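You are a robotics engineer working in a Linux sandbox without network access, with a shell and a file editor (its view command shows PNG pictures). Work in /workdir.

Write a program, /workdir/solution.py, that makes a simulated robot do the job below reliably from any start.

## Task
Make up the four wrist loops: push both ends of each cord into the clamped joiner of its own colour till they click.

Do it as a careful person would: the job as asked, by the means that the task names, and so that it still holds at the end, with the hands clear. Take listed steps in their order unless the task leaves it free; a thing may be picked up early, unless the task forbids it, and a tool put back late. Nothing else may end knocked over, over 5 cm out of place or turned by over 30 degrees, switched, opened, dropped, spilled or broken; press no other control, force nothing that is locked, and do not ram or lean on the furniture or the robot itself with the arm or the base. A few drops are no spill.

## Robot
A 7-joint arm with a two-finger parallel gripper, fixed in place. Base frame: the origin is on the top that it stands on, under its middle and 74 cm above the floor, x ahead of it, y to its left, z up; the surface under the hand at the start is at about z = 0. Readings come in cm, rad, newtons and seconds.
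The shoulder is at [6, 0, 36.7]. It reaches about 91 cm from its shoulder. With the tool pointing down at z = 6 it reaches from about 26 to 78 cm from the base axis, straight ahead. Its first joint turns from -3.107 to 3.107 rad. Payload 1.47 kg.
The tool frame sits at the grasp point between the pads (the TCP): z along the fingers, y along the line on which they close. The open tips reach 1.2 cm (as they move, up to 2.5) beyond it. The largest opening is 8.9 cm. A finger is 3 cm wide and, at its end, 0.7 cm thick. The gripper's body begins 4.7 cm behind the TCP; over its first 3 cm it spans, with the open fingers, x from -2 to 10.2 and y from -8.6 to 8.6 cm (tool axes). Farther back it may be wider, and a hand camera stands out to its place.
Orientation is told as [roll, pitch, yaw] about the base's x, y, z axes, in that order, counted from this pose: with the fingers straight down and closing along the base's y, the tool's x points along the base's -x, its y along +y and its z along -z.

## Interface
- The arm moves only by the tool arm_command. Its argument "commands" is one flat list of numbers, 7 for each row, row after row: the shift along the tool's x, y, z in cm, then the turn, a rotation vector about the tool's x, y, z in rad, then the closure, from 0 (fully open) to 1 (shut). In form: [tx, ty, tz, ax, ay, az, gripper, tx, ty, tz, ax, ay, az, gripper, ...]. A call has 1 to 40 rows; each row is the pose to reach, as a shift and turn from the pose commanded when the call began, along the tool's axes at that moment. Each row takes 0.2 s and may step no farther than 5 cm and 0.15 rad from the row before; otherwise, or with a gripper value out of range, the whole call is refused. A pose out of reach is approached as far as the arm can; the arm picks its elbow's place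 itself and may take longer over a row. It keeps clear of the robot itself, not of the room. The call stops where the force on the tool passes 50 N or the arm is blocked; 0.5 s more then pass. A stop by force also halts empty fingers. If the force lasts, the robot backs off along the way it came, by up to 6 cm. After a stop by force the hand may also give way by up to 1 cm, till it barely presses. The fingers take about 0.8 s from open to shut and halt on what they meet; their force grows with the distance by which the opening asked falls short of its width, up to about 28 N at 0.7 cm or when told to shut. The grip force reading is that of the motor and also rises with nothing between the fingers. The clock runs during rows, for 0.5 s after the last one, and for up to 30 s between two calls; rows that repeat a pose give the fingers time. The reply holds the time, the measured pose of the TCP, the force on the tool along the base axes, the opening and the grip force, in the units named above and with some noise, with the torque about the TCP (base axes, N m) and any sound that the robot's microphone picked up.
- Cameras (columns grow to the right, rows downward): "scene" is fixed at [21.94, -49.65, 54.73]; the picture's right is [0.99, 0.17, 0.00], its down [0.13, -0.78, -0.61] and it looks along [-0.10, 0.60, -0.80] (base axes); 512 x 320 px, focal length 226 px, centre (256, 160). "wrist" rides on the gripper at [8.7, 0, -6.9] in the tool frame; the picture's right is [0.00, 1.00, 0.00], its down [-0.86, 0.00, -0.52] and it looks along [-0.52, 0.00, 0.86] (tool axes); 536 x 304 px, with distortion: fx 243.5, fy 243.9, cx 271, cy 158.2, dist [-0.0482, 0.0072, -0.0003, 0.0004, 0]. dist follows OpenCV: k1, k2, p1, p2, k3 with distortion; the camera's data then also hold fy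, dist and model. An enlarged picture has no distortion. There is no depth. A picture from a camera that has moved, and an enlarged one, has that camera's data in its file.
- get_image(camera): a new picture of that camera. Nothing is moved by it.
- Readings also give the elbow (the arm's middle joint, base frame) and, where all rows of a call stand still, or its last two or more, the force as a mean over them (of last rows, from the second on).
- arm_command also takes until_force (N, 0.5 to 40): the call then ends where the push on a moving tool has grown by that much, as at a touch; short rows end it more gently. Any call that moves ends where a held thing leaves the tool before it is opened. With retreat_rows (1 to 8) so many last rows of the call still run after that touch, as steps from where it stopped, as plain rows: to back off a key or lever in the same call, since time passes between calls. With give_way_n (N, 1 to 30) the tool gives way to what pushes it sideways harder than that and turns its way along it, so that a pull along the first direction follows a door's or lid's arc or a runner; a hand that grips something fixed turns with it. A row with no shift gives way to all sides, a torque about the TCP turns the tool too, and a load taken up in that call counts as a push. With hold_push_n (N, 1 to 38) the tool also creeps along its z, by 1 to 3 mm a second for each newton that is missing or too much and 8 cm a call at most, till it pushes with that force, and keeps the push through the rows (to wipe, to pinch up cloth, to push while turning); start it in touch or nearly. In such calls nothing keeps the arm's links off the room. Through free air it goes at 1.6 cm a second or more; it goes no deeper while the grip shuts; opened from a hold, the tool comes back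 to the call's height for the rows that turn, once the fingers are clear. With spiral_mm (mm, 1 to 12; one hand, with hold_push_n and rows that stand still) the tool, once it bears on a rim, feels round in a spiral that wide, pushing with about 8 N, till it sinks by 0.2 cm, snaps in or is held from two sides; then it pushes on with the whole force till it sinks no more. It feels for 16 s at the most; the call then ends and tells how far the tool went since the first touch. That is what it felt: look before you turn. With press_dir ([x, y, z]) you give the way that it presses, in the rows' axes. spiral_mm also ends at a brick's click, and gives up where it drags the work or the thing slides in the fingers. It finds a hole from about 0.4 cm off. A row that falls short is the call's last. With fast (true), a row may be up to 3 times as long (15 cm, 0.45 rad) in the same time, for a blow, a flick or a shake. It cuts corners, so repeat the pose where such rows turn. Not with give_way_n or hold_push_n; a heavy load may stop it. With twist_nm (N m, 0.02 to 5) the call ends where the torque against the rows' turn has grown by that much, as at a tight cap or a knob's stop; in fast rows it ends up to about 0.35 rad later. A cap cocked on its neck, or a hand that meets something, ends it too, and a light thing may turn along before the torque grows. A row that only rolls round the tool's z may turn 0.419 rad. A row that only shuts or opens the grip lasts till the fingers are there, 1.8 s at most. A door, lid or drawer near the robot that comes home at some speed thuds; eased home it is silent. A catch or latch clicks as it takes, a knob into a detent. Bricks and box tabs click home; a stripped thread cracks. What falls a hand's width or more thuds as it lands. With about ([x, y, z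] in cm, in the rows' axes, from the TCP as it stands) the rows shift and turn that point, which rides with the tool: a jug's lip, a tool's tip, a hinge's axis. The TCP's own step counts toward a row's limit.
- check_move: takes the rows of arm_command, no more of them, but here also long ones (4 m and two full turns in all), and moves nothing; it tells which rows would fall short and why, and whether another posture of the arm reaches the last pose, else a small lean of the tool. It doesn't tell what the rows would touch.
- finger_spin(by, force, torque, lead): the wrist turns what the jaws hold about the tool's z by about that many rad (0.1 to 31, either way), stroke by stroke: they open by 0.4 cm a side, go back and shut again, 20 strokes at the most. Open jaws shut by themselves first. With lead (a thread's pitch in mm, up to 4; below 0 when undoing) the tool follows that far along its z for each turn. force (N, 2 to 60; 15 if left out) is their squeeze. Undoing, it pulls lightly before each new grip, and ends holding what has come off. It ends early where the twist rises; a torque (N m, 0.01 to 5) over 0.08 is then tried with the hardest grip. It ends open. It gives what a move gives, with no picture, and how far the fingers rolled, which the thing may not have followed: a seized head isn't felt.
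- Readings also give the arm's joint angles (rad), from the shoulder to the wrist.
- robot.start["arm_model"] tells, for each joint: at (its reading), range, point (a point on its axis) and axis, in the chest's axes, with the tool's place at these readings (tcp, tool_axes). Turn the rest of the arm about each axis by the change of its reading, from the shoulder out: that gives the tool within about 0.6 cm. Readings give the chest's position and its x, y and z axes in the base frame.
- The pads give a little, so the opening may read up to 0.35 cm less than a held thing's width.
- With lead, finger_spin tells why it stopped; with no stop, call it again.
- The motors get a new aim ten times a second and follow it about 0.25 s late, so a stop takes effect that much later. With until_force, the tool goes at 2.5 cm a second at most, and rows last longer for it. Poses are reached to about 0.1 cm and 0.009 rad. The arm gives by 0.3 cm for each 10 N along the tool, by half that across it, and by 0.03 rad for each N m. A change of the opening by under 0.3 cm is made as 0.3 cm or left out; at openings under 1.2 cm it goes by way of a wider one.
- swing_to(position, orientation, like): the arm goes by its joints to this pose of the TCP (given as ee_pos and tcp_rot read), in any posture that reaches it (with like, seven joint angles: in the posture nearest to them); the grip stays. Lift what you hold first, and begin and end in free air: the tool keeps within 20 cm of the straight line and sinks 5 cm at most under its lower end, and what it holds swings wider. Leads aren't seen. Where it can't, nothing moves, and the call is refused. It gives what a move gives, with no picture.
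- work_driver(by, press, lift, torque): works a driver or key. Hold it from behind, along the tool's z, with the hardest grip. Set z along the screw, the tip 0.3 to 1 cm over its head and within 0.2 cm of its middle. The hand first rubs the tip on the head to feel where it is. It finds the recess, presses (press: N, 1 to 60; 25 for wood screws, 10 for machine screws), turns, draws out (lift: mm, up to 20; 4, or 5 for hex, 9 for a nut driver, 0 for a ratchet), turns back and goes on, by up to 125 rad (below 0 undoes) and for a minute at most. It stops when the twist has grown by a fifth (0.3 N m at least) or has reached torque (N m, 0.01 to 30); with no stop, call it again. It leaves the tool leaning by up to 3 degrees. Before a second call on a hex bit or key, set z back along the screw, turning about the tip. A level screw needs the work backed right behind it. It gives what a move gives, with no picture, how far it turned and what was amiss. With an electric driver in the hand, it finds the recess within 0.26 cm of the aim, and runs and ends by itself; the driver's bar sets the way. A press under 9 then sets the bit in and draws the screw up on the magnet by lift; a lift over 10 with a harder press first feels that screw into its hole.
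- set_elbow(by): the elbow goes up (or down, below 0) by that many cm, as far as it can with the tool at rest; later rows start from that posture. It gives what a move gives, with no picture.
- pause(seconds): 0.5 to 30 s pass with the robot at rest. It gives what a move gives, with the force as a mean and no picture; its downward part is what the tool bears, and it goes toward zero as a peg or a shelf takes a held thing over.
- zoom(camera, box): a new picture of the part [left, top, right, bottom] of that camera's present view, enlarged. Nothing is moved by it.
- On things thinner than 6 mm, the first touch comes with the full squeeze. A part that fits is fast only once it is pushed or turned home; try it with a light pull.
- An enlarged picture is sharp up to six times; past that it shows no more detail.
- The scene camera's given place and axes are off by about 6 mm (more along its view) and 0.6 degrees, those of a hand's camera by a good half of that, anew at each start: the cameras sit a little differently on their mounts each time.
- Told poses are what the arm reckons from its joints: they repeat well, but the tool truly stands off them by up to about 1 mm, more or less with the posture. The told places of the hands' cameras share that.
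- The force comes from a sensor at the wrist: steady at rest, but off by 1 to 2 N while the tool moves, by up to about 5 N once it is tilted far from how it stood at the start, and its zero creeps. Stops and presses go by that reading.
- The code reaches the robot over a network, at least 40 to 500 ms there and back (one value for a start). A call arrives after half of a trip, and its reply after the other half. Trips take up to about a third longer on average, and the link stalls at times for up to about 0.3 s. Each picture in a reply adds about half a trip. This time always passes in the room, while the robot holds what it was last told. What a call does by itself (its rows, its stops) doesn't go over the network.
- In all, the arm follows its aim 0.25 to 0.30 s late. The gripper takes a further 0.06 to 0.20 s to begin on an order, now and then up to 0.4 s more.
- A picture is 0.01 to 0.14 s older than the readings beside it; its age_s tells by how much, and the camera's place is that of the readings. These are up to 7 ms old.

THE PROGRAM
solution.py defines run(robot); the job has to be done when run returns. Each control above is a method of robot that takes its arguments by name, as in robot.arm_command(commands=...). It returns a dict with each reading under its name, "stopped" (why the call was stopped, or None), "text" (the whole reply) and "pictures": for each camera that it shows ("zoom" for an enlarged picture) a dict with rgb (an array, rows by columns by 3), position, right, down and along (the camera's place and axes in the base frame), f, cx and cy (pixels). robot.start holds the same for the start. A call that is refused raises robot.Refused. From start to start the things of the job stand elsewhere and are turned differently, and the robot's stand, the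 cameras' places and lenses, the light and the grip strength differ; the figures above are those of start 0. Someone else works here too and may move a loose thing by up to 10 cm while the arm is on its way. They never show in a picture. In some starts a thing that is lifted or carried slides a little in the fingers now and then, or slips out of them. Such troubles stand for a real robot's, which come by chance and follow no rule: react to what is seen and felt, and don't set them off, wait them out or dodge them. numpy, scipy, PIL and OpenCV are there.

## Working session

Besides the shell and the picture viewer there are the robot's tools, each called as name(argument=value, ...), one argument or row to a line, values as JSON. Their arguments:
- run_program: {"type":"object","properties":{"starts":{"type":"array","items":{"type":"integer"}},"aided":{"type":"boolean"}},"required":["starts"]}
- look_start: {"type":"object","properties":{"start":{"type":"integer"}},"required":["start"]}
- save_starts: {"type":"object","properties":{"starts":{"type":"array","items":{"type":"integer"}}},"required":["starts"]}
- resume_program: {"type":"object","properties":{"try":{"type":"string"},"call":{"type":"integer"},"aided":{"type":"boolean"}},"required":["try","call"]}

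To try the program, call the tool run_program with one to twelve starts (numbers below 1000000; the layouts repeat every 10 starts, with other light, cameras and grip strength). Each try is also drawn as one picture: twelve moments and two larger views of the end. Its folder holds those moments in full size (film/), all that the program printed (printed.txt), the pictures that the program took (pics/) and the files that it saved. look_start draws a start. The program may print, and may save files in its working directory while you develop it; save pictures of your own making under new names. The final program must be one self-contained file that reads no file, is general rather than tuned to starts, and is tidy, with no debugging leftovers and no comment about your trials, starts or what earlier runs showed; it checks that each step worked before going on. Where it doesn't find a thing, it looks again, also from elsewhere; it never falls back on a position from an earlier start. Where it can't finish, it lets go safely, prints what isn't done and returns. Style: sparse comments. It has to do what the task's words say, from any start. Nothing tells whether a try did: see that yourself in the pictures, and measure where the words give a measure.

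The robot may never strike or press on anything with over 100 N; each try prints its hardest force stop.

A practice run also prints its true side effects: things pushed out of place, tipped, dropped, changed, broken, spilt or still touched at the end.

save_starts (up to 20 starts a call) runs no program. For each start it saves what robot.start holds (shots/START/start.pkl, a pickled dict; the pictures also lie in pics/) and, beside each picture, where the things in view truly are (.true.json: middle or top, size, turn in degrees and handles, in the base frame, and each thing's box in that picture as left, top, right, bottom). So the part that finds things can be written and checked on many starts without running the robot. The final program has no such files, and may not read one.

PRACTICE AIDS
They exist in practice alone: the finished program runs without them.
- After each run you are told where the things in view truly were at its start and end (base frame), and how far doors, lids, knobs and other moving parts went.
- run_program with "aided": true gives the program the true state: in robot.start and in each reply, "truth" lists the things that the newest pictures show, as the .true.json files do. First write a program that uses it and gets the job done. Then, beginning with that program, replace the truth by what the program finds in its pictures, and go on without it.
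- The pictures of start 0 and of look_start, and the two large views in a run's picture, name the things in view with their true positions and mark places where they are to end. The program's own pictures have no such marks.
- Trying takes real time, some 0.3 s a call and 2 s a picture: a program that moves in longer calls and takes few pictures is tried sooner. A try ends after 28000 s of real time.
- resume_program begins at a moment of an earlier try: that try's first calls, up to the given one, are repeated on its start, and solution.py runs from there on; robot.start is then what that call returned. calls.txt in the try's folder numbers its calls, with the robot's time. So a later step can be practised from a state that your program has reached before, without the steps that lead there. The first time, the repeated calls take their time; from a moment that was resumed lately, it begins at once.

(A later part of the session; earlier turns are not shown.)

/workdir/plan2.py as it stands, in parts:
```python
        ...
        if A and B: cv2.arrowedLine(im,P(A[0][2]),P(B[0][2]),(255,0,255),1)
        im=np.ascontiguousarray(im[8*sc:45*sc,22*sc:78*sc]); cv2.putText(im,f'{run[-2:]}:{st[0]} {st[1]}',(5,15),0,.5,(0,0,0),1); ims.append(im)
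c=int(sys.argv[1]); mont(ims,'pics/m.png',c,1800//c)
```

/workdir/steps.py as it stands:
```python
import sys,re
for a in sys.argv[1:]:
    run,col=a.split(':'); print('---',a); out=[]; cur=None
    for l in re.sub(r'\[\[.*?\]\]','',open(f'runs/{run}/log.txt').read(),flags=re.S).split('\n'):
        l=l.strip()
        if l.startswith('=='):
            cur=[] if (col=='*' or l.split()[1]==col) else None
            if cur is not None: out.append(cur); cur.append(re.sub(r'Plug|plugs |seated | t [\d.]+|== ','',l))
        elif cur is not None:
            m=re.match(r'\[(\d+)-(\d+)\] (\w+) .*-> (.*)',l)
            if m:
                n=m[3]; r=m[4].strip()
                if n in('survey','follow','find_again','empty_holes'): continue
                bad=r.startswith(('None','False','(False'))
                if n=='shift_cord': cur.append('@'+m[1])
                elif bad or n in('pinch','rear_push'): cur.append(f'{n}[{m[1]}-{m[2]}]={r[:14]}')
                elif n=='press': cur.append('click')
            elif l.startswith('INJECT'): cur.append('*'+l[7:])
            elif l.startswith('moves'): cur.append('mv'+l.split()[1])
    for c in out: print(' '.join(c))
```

run_program(
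  starts=[80,101,82,103,124,85,106,107,108,89,117,127],
  aided=true,
)

```text
start 80: the program ran to its end; ended at 635 s after 418 calls; force stops 0; side effects: none; picture: runs/033_start80/film.png
truly, at the start (base frame, cm): red loop cord middle [54.7, -23.6, 0.3]; red cord end middle [49.7, -15.0, 0.5], turned 17.0 degrees; red cord end middle [54.0, -13.7, 0.5], turned 17.0 degrees; black loop cord middle [9.7, -29.6, 0.2]; green loop cord middle [78.5, -14.5, 0.3]; green cord end middle [76.2, -4.9, 0.5], turned 1.0 degrees; green cord end middle [80.6, -4.8, 0.5], turned 1.0 degrees; blue loop cord middle [19.1, -14.6, 0.3]; wrist loop card middle [34.2, 16.2, 9.0], turned 3.0 degrees
truly, at the end (base frame, cm): red loop cord middle [31.4, -13.2, 1.6]; red cord end middle [29.9, -3.8, 2.9], turned 2.0 degrees; red cord end middle [32.5, -3.6, 2.9], turned 2.0 degrees; black loop cord middle [39.4, -12.8, 1.6]; black cord end middle [37.5, -3.3, 3.0], turned 2.0 degrees; black cord end middle [40.1, -3.2, 3.0], turned 3.0 degrees; green loop cord middle [46.5, -12.5, 1.6]; green cord end middle [45.1, -3.0, 3.0], turned 2.0 degrees; green cord end middle [47.7, -2.9, 3.0], turned 2.0 degrees; blue loop cord middle [54.7, -12.1, 1.6]; blue cord end middle [52.7, -2.6, 3.0], turned 2.0 degrees; blue cord end middle [55.3, -2.5, 3.0], turned 3.0 degrees; wrist loop card middle [34.2, 16.2, 9.0], turned 3.0 degrees
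END t 635.4 calls 418 pics 46 real 1196 failures {'red': 2, 'black': 2, 'green': 2, 'blue': 2}

start 101: the program ran to its end; ended at 751 s after 508 calls; force stops 0; side effects: none; picture: runs/033_start101/film.png
truly, at the start (base frame, cm): red loop cord middle [49.5, -30.7, 0.3]; red cord end middle [47.8, -20.9, 0.5], turned -3.0 degrees; red cord end middle [52.2, -21.2, 0.5], turned -3.0 degrees; black loop cord middle [10.0, -29.9, 0.3]; black cord end middle [5.9, -20.8, 0.5], turned 12.0 degrees; black cord end middle [10.2, -19.9, 0.5], turned 12.0 degrees; green loop cord middle [70.8, -35.4, 0.3]; green cord end middle [67.8, -25.9, 0.5], turned 5.0 degrees; green cord end middle [72.2, -25.5, 0.5], turned 5.0 degrees; blue loop cord middle [18.6, -15.2, 0.3]
truly, at the end (base frame, cm): red loop cord middle [33.6, -15.0, 1.9]; red cord end middle [27.6, -8.0, 2.9], turned -5.0 degrees; red cord end middle [30.2, -8.2, 2.9], turned -6.0 degrees; black loop cord middle [35.7, -18.4, 1.8]; black cord end middle [35.1, -8.7, 3.0], turned -6.0 degrees; black cord end middle [37.7, -8.9, 3.0], turned -6.0 degrees; green loop cord middle [42.8, -19.1, 1.6]; green cord end middle [42.7, -9.5, 2.9], turned -6.0 degrees; green cord end middle [45.3, -9.8, 3.0], turned -6.0 degrees; blue loop cord middle [45.8, -16.0, 1.5]; blue cord end middle [50.3, -10.4, 3.0], turned -6.0 degrees; blue cord end middle [52.9, -10.6, 2.9], turned -5.0 degrees; wrist loop card middle [46.5, 8.2, 9.0], turned -8.0 degrees
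END t 751.4 calls 508 pics 56 real 1391 failures {'red': 2, 'black': 2, 'green': 2, 'blue': 6}

start 82: the program ran to its end; ended at 675 s after 445 calls; force stops 0; side effects: none; picture: runs/033_start82/film.png
truly, at the start (base frame, cm): red loop cord middle [61.6, -16.3, 0.3]; red cord end middle [64.8, -6.9, 0.5], turned -32.0 degrees; red cord end middle [68.6, -9.3, 0.5], turned -32.0 degrees; black loop cord middle [8.8, -24.5, 0.3]; black cord end middle [11.3, -14.8, 0.5], turned -27.0 degrees; black cord end middle [15.2, -16.8, 0.5], turned -27.0 degrees; green loop cord middle [77.8, -8.7, 0.3]; green cord end middle [75.0, 0.8, 0.5], turned 4.0 degrees; green cord end middle [79.4, 1.1, 0.5], turned 4.0 degrees; blue loop cord middle [35.7, -18.3, 0.3]; blue cord end middle [35.7, -8.4, 0.5], turned 13.0 degrees; wrist loop card middle [44.4, 14.5, 9.0], turned 6.0 degrees
truly, at the end (base frame, cm): red loop cord middle [33.0, -13.4, 1.6]; red cord end middle [31.2, -4.0, 2.9], turned 4.0 degrees; red cord end middle [33.7, -3.7, 3.0], turned 4.0 degrees; black loop cord middle [40.9, -12.8, 1.6]; black cord end middle [38.7, -3.4, 3.0], turned 4.0 degrees; black cord end middle [41.3, -3.2, 2.9], turned 4.0 degrees; green loop cord middle [48.0, -12.4, 1.6]; green cord end middle [46.3, -2.9, 2.9], turned 4.0 degrees; green cord end middle [48.9, -2.7, 3.0], turned 4.0 degrees; blue loop cord middle [55.6, -11.9, 1.6]; blue cord end middle [53.9, -2.4, 3.0], turned 4.0 degrees; blue cord end middle [56.5, -2.3, 3.0], turned 4.0 degrees; wrist loop card middle [44.4, 14.5, 9.0], turned 6.0 degrees
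END t 675.1 calls 445 pics 50 real 1237 failures {'red': 2, 'black': 3, 'green': 2, 'blue': 2}

start 103: the program ran to its end; ended at 714 s after 501 calls; force stops 0; side effects: none; picture: runs/033_start103/film.png
truly, at the start (base frame, cm): red loop cord middle [48.2, -36.2, 0.3]; red cord end middle [47.7, -26.3, 0.5], turned -10.0 degrees; red cord end middle [52.0, -27.1, 0.5], turned -10.0 degrees; black loop cord middle [8.9, -32.7, 0.2]; green loop cord middle [74.6, -26.0, 0.3]; green cord end middle [71.6, -16.5, 0.5], turned 5.0 degrees; green cord end middle [76.0, -16.1, 0.5], turned 5.0 degrees; blue loop cord middle [29.6, -33.4, 0.3]; blue cord end middle [27.5, -23.7, 0.5], turned 25.0 degrees; wrist loop card middle [42.3, 7.7, 9.0], turned -10.0 degrees
truly, at the end (base frame, cm): red loop cord middle [30.0, -19.8, 1.5]; red cord end middle [30.2, -10.1, 3.0], turned -11.0 degrees; red cord end middle [32.8, -10.7, 2.9], turned -11.0 degrees; black loop cord middle [37.0, -21.3, 1.6]; black cord end middle [37.7, -11.6, 3.0], turned -11.0 degrees; black cord end middle [40.2, -12.3, 2.9], turned -11.0 degrees; green loop cord middle [44.2, -22.7, 1.6]; green cord end middle [45.1, -13.2, 2.9], turned -11.0 degrees; green cord end middle [47.7, -13.7, 3.0], turned -11.0 degrees; blue loop cord middle [52.3, -24.2, 1.6]; blue cord end middle [52.6, -14.6, 3.0], turned -11.0 degrees; blue cord end middle [55.1, -15.1, 3.0], turned -11.0 degrees; wrist loop card middle [42.3, 7.7, 9.0], turned -10.0 degrees
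END t 714.4 calls 501 pics 60 real 1296 failures {'red': 2, 'black': 2, 'green': 2, 'blue': 6}

start 124: the program ran to its end; ended at 684 s after 464 calls; force stops 0; side effects: none; picture: runs/033_start124/film.png
truly, at the start (base frame, cm): red loop cord middle [35.1, -21.7, 0.2]; red cord end middle [25.9, -25.6, 0.5], turned 100.0 degrees; red cord end middle [25.2, -21.3, 0.5], turned 100.0 degrees; black loop cord middle [15.3, -73.3, 0.3]; black cord end middle [5.4, -72.4, 0.5], turned 72.0 degrees; black cord end middle [6.8, -68.2, 0.5], turned 72.0 degrees; green loop cord middle [26.4, -8.3, 0.3]; green cord end middle [16.5, -8.0, 0.5], turned 75.0 degrees; green cord end middle [17.6, -3.7, 0.5], turned 75.0 degrees; blue loop cord middle [17.2, -52.6, 0.3]; blue cord end middle [10.6, -60.0, 0.5], turned 125.0 degrees; blue cord end middle [8.0, -56.5, 0.5], turned 125.0 degrees; wrist loop card middle [-11.8, -43.5, 9.0], turned 92.0 degrees
truly, at the end (base frame, cm): red loop cord middle [18.6, -47.2, 1.6]; red cord end middle [9.1, -48.7, 3.0], turned 92.0 degrees; red cord end middle [9.0, -46.1, 3.0], turned 92.0 degrees; black loop cord middle [18.3, -39.1, 1.6]; black cord end middle [8.9, -41.1, 2.9], turned 93.0 degrees; black cord end middle [8.7, -38.5, 2.9], turned 92.0 degrees; green loop cord middle [17.9, -32.0, 1.6]; green cord end middle [8.4, -33.5, 3.0], turned 92.0 degrees; green cord end middle [8.3, -30.9, 3.0], turned 93.0 degrees; blue loop cord middle [17.6, -24.3, 1.6]; blue cord end middle [8.2, -25.9, 2.9], turned 92.0 degrees; blue cord end middle [8.0, -23.3, 3.0], turned 93.0 degrees; wrist loop card middle [-11.8, -43.5, 9.0], turned 92.0 degrees
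END t 684.3 calls 464 pics 53 real 1222 failures {'red': 3, 'black': 2, 'green': 3, 'blue': 3}

start 85: the program ran to its end; ended at 604 s after 402 calls; force stops 0; side effects: none; picture: runs/033_start85/film.png
truly, at the start (base frame, cm): red loop cord middle [75.2, -8.9, 0.3]; red cord end middle [67.7, -2.5, 0.5], turned 36.0 degrees; red cord end middle [71.2, 0.1, 0.5], turned 36.0 degrees; black loop cord middle [19.4, -18.0, 0.3]; black cord end middle [17.8, -8.2, 0.5], turned -3.0 degrees; black cord end middle [22.2, -8.4, 0.5], turned -3.0 degrees; green loop cord middle [71.5, -24.6, 0.3]; green cord end middle [73.9, -14.9, 0.5], turned -27.0 degrees; green cord end middle [77.9, -16.9, 0.5], turned -27.0 degrees; blue loop cord middle [31.9, -33.3, 0.2]; blue cord end middle [26.0, -25.3, 0.5], turned 23.0 degrees; wrist loop card middle [49.0, 11.6, 9.0], turned 4.0 degrees
truly, at the end (base frame, cm): red loop cord middle [30.9, -16.0, 1.6]; red cord end middle [29.9, -6.5, 2.9], turned -2.0 degrees; red cord end middle [32.5, -6.5, 3.0], turned -1.0 degrees; black loop cord middle [38.8, -16.3, 1.6]; black cord end middle [37.5, -6.7, 3.0], turned -2.0 degrees; black cord end middle [40.1, -6.7, 3.0], turned -1.0 degrees; green loop cord middle [46.0, -16.4, 1.6]; green cord end middle [45.1, -6.8, 2.9], turned -1.0 degrees; green cord end middle [47.7, -6.8, 3.0], turned -1.0 degrees; blue loop cord middle [54.2, -16.5, 1.6]; blue cord end middle [52.7, -7.0, 3.0], turned -1.0 degrees; blue cord end middle [55.3, -6.9, 2.9], turned -1.0 degrees; wrist loop card middle [49.0, 11.6, 9.0], turned 4.0 degrees
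END t 604.2 calls 402 pics 47 real 1085 failures {'red': 2, 'black': 2, 'green': 2, 'blue': 2}

start 106: the program ran to its end; ended at 618 s after 433 calls; force stops 0; side effects: none; picture: runs/033_start106/film.png
truly, at the start (base frame, cm): red loop cord middle [61.2, -2.1, 0.3]; red cord end middle [56.9, 6.8, 0.5], turned 12.0 degrees; red cord end middle [61.2, 7.8, 0.5], turned 12.0 degrees; black loop cord middle [8.9, -27.3, 0.3]; black cord end middle [4.2, -18.6, 0.5], turned 15.0 degrees; black cord end middle [8.5, -17.4, 0.5], turned 15.0 degrees; green loop cord middle [70.8, -7.3, 0.3]; green cord end middle [64.0, -0.1, 0.5], turned 30.0 degrees; green cord end middle [67.6, 2.1, 0.5], turned 32.0 degrees; blue loop cord middle [18.4, -24.8, 0.3]; blue cord end middle [20.1, -15.0, 0.5], turned -23.0 degrees; blue cord end middle [24.2, -16.7, 0.5], turned -23.0 degrees; wrist loop card middle [38.4, 19.6, 9.0], turned 0.0 degrees
truly, at the end (base frame, cm): red loop cord middle [27.0, -11.0, 1.6]; red cord end middle [26.7, -1.4, 3.0], turned 9.0 degrees; black loop cord middle [34.3, -9.9, 1.6]; black cord end middle [31.6, -0.6, 3.0], turned 9.0 degrees; black cord end middle [34.2, -0.3, 3.0], turned 9.0 degrees; green loop cord middle [41.7, -8.8, 1.6]; green cord end middle [39.1, 0.5, 2.9], turned 8.0 degrees; green cord end middle [41.7, 1.0, 3.0], turned 9.0 degrees; blue loop cord middle [49.7, -7.5, 1.6]; blue cord end middle [46.7, 1.6, 3.0], turned 9.0 degrees; blue cord end middle [49.2, 2.0, 2.9], turned 9.0 degrees; wrist loop card middle [38.4, 19.6, 9.0], turned 0.0 degrees
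END t 617.7 calls 433 pics 51 real 1157 failures {'red': 2, 'black': 3, 'green': 2, 'blue': 2}

start 107: the program ran to its end; ended at 811 s after 569 calls; force stops 0; side effects: none; picture: runs/033_start107/film.png
truly, at the start (base frame, cm): red loop cord middle [65.3, -29.4, 0.2]; red cord end middle [58.7, -21.9, 0.5], turned 28.0 degrees; red cord end middle [62.6, -19.8, 0.5], turned 28.0 degrees; black loop cord middle [17.9, -16.7, 0.3]; black cord end middle [14.3, -7.5, 0.5], turned 9.0 degrees; green loop cord middle [78.4, -12.3, 0.3]; green cord end middle [74.0, -3.4, 0.5], turned 14.0 degrees; green cord end middle [78.3, -2.4, 0.5], turned 14.0 degrees; blue loop cord middle [21.2, -8.6, 0.4]; wrist loop card middle [42.2, 16.2, 9.0], turned 1.0 degrees
truly, at the end (base frame, cm): red loop cord middle [32.2, -13.0, 1.6]; red cord end middle [30.2, -3.6, 2.9], turned 3.0 degrees; red cord end middle [32.8, -3.5, 2.9], turned 3.0 degrees; black loop cord middle [39.8, -12.5, 1.6]; black cord end middle [37.8, -3.1, 2.9], turned 3.0 degrees; black cord end middle [40.4, -2.9, 3.0], turned 3.0 degrees; green loop cord middle [47.0, -12.2, 1.6]; green cord end middle [45.4, -2.7, 2.9], turned 3.0 degrees; green cord end middle [48.0, -2.5, 2.9], turned 4.0 degrees; blue loop cord middle [55.8, -11.1, 1.5]; blue cord end middle [55.6, -2.1, 2.9], turned 4.0 degrees; blue cord end middle [53.0, -2.2, 3.0], turned 3.0 degrees; wrist loop card middle [42.2, 16.2, 9.0], turned 1.0 degrees
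END t 810.7 calls 569 pics 60 real 1529 failures {'red': 2, 'black': 5, 'green': 2, 'blue': 5}

start 108: the program ran to its end; ended at 777 s after 480 calls; force stops 0; side effects: none; picture: runs/033_start108/film.png
truly, at the start (base frame, cm): red loop cord middle [57.7, -4.1, 0.3]; red cord end middle [60.7, 5.4, 0.5], turned -31.0 degrees; red cord end middle [64.5, 3.2, 0.5], turned -31.0 degrees; black loop cord middle [7.6, -23.9, 0.3]; green loop cord middle [72.5, -19.7, 0.3]; green cord end middle [70.9, -9.9, 0.5], turned -3.0 degrees; green cord end middle [75.3, -10.1, 0.5], turned -3.0 degrees; blue loop cord middle [19.9, -30.0, 0.2]; wrist loop card middle [37.6, 16.4, 9.0], turned 6.0 degrees
truly, at the end (base frame, cm): red loop cord middle [27.8, -11.0, 1.6]; red cord end middle [28.7, -1.5, 3.0], turned 2.0 degrees; black loop cord middle [35.5, -10.8, 1.6]; black cord end middle [33.7, -1.3, 3.0], turned 2.0 degrees; black cord end middle [36.3, -1.2, 2.9], turned 2.0 degrees; green loop cord middle [42.6, -10.6, 1.5]; green cord end middle [41.3, -1.0, 2.9], turned 1.0 degrees; green cord end middle [43.9, -1.0, 2.9], turned 2.0 degrees; blue loop cord middle [50.9, -10.4, 1.6]; blue cord end middle [48.9, -1.0, 2.9], turned 2.0 degrees; blue cord end middle [51.5, -0.8, 2.9], turned 2.0 degrees; wrist loop card middle [37.6, 16.4, 9.0], turned 6.0 degrees
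END t 776.6 calls 480 pics 54 real 1313 failures {'red': 3, 'black': 3, 'green': 2, 'blue': 2}

start 89: the program ran to its end; ended at 640 s after 461 calls; force stops 0; side effects: none; picture: runs/033_start89/film.png
truly, at the start (base frame, cm): red loop cord middle [61.1, -7.3, 0.3]; red cord end middle [53.5, -0.9, 0.5], turned 37.0 degrees; red cord end middle [57.0, 1.7, 0.5], turned 37.0 degrees; black loop cord middle [21.0, -21.8, 0.3]; green loop cord middle [78.8, -14.7, 0.2]; blue loop cord middle [35.0, -25.0, 0.2]; blue cord end middle [35.8, -15.1, 0.5], turned -18.0 degrees; blue cord end middle [40.0, -16.4, 0.5], turned -18.0 degrees; wrist loop card middle [29.3, 22.0, 9.0], turned 16.0 degrees
truly, at the end (base frame, cm): red loop cord middle [34.8, -7.1, 1.6]; red cord end middle [31.4, 1.9, 2.9], turned 13.0 degrees; red cord end middle [33.9, 2.5, 2.9], turned 13.0 degrees; black loop cord middle [42.4, -5.2, 1.6]; black cord end middle [38.8, 3.7, 3.0], turned 13.0 degrees; black cord end middle [41.3, 4.3, 2.9], turned 13.0 degrees; green loop cord middle [49.3, -3.7, 1.6]; green cord end middle [46.2, 5.4, 2.9], turned 13.0 degrees; green cord end middle [48.7, 6.0, 2.9], turned 13.0 degrees; blue loop cord middle [57.2, -1.8, 1.6]; blue cord end middle [53.6, 7.2, 2.9], turned 13.0 degrees; blue cord end middle [56.1, 7.7, 2.9], turned 13.0 degrees; wrist loop card middle [29.3, 22.0, 9.0], turned 16.0 degrees
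END t 640.0 calls 461 pics 54 real 1165 failures {'red': 2, 'black': 3, 'green': 2, 'blue': 3}

start 117: the program ran to its end; ended at 768 s after 490 calls; force stops 0; side effects: none; picture: runs/033_start117/film.png
truly, at the start (base frame, cm): red loop cord middle [65.3, -29.4, 0.2]; red cord end middle [58.7, -21.9, 0.5], turned 28.0 degrees; red cord end middle [62.6, -19.8, 0.5], turned 28.0 degrees; black loop cord middle [17.9, -16.7, 0.3]; black cord end middle [14.3, -7.5, 0.5], turned 9.0 degrees; black cord end middle [18.6, -6.8, 0.5], turned 9.0 degrees; green loop cord middle [78.4, -12.3, 0.3]; green cord end middle [74.0, -3.4, 0.5], turned 14.0 degrees; green cord end middle [78.3, -2.4, 0.5], turned 14.0 degrees; blue loop cord middle [21.2, -8.6, 0.4]; wrist loop card middle [42.2, 16.2, 9.0], turned 1.0 degrees
truly, at the end (base frame, cm): red loop cord middle [32.3, -13.0, 1.6]; red cord end middle [30.2, -3.5, 2.9], turned 3.0 degrees; red cord end middle [32.8, -3.5, 2.9], turned 3.0 degrees; black loop cord middle [38.8, -12.3, 1.4]; black cord end middle [37.8, -3.1, 3.0], turned 3.0 degrees; black cord end middle [40.4, -3.0, 2.9], turned 3.0 degrees; green loop cord middle [47.0, -12.2, 1.6]; green cord end middle [45.4, -2.8, 2.9], turned 3.0 degrees; green cord end middle [48.0, -2.5, 2.9], turned 3.0 degrees; blue loop cord middle [53.2, -11.5, 1.6]; blue cord end middle [53.0, -2.2, 3.0], turned 3.0 degrees; blue cord end middle [55.6, -2.0, 3.0], turned 3.0 degrees; wrist loop card middle [42.2, 16.2, 9.0], turned 1.0 degrees
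END t 767.5 calls 490 pics 54 real 1343 failures {'red': 2, 'black': 3, 'green': 2, 'blue': 4}

start 127: the program ran to its end; ended at 781 s after 538 calls; force stops 0; side effects: none; picture: runs/033_start127/film.png
truly, at the start (base frame, cm): red loop cord middle [65.3, -29.4, 0.2]; red cord end middle [58.7, -21.9, 0.5], turned 28.0 degrees; red cord end middle [62.6, -19.8, 0.5], turned 28.0 degrees; black loop cord middle [17.9, -16.7, 0.3]; green loop cord middle [78.4, -12.3, 0.3]; green cord end middle [74.0, -3.4, 0.5], turned 14.0 degrees; green cord end middle [78.3, -2.4, 0.5], turned 14.0 degrees; blue loop cord middle [21.2, -8.6, 0.4]; wrist loop card middle [42.2, 16.2, 9.0], turned 1.0 degrees
truly, at the end (base frame, cm): red loop cord middle [32.2, -13.0, 1.5]; red cord end middle [30.2, -3.6, 2.9], turned 3.0 degrees; red cord end middle [32.8, -3.4, 2.9], turned 4.0 degrees; black loop cord middle [39.9, -12.6, 1.7]; black cord end middle [37.8, -3.1, 3.0], turned 3.0 degrees; black cord end middle [40.4, -2.9, 3.0], turned 3.0 degrees; green loop cord middle [47.0, -12.1, 1.6]; green cord end middle [45.4, -2.7, 2.9], turned 3.0 degrees; green cord end middle [48.0, -2.5, 3.0], turned 3.0 degrees; blue loop cord middle [55.8, -11.4, 2.7]; blue cord end middle [55.6, -2.1, 2.9], turned 3.0 degrees; blue cord end middle [53.0, -2.3, 3.0], turned -177.0 degrees; wrist loop card middle [42.2, 16.2, 9.0], turned 1.0 degrees
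END t 781.1 calls 538 pics 60 real 1409 failures {'red': 2, 'black': 3, 'green': 2, 'blue': 6}
```

View /workdir/runs/033_start101/film.png

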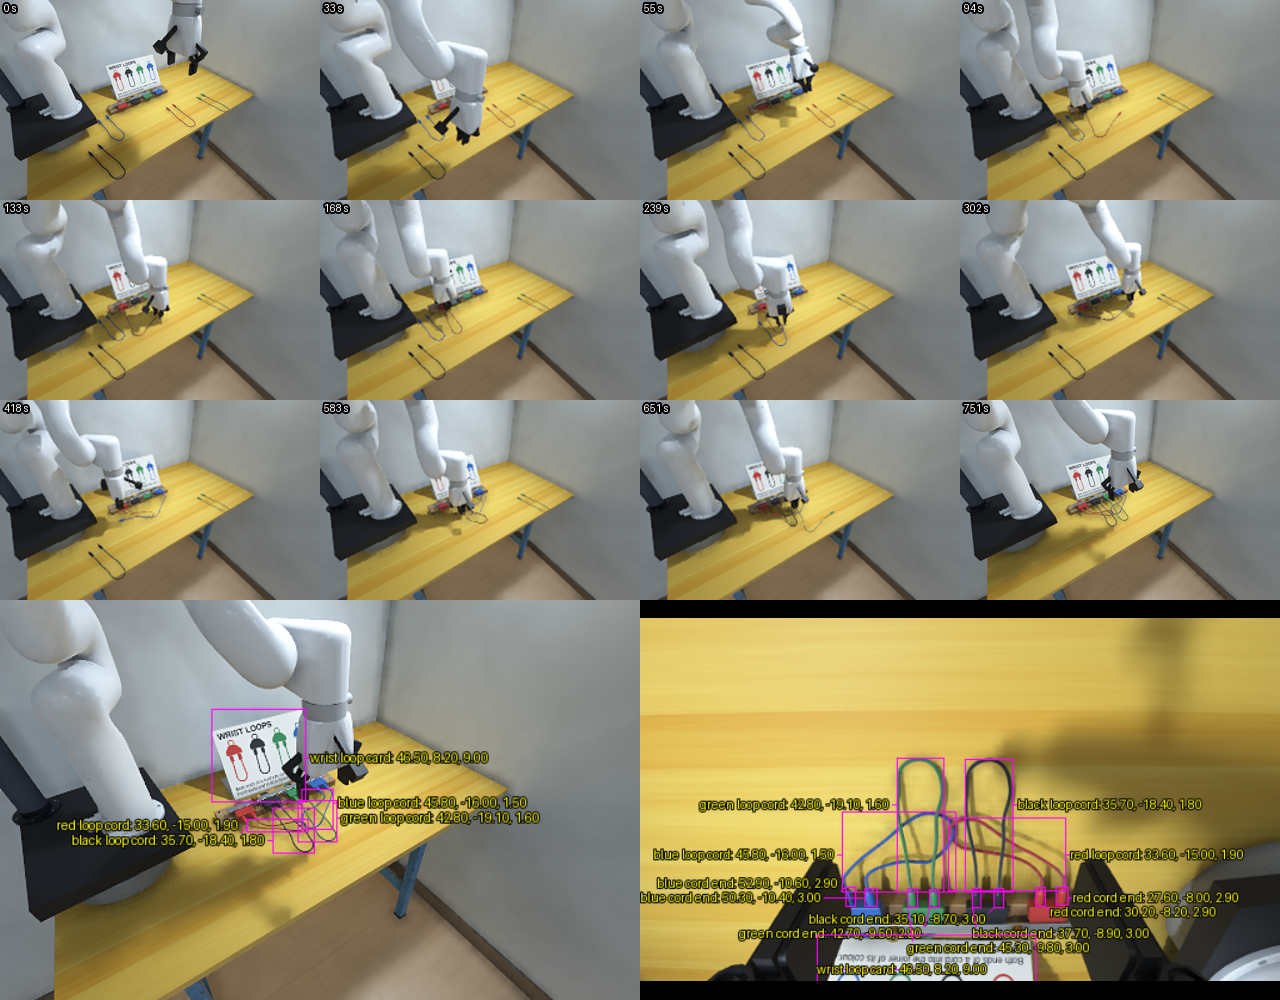

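```bash
cd /workdir && cp -r parts parts_033; python3 steps.py 033_start101:blue 033_start103:blue 033_start107:blue 033_start107:black 033_start127:blue 033_start117:blue| cut -c1-170; sed -i 's/im\[8\*sc:45\*sc,22\*sc:78\*sc\]/im[6*sc:45*sc,14*sc:74*sc]/' plan2.py; python3 plan2.py 4 033_start101:blue 033_start103:blue 033_start127:blue
```

```text
--- 033_start101:blue
blue [] ((20.16 -5.58 92) (15.78 -5.79 93)) pts 144 mv15 pinch[133-140]=True @129
blue [] ((22.90 -13.45 93) (31.50 -15.89 74)) pts 150 mv36 pinch[164-171]=True @157
blue [] ((34.53 -15.81 67) (24.24 -14.92 102)) pts 140 click
blue [1] ((24.55 -10.60 136)) pts 164 mv11 pinch[238-245]=True @234
blue [1] ((24.48 -10.67 141)) pts 92 mv17 pinch[261-271]=True @257
blue [1] ((24.18 -12.46 151)) pts 98 click
--- 033_start103:blue
blue [] ((23.29 -25.62 117) (27.46 -23.55 116)) pts 154 mv65 pinch[139-146]=True @130
blue [] ((22.20 -21.71 108) (32.19 -21.15 82)) pts 144 grip_plug[167-168]=None
blue [] ((32.14 -21.11 85) (22.18 -21.74 109)) pts 156 grip_plug[183-184]=None
blue [] ((22.15 -21.73 109) (32.11 -21.12 84)) pts 152 mv37 pinch[202-212]=True @198
blue [] ((23.13 -21.23 128) (40.64 -19.76 65)) pts 161 click
blue [1] ((40.11 -24.08 147)) pts 151 click
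--- 033_start107:blue
blue [] ((19.25 1.39 123) (15.55 -1.00 125)) pts 157 mv56 pinch[131-141]=True @127
blue [] ((34.87 -9.95 277) (20.89 -13.34 145)) pts 133 mv22 pinch[156-166]=True @153
blue [] ((38.10 -26.97 7) (33.76 -17.31 70)) pts 161 click
blue [1] ((34.67 -17.46 179)) pts 136 mv73 pinch[236-246]=True @232
blue [1] ((44.57 -13.13 200)) pts 67 click
--- 033_start107:black
black [] ((20.46 -6.99 93) (14.29 -7.60 97)) pts 167 mv21 pinch[308-316]=True @301
black [] ((24.48 -13.38 125)) pts 181 mv70 pinch[338-348]=True @335
black [] ((26.88 -13.97 137) (46.74 -11.04 63)) pts 155 click
black [1] ((25.25 -16.09 152)) pts 83 mv23 pinch[409-419]=True @404
black [1] ((27.44 -22.60 168)) pts 104 click
--- 033_start127:blue
blue [] ((15.51 -1.05 124) (19.19 1.33 123)) pts 143 mv34 pinch[133-141]=True @129
blue [] ((27.71 -10.15 122) (21.60 -12.82 142)) pts 171 mv31 pinch[164-174]=True @156
blue [] ((28.66 -9.85 116) (21.60 -12.76 144)) pts 161 mv33 pinch[195-205]=True @191
blue [] ((21.81 -12.97 142)) pts 141 mv72 pinch[225-235]=True @221
blue [] ((30.35 -11.03 134) (39.44 -9.94 85)) pts 153 click
blue [1] ((32.34 -14.09 156)) pts 154 click
--- 033_start117:blue
blue [] ((19.08 1.14 124) (15.41 -1.26 124)) pts 142 mv66 pinch[132-142]=True @128
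blue [] ((26.61 -13.88 138) (31.87 -10.51 128)) pts 167 mv20 pinch[166-176]=True @158
blue [] ((27.48 -9.58 121) (41.24 -10.40 77)) pts 164 click
blue [1] ((39.54 -10.86 157)) pts 157 click
```

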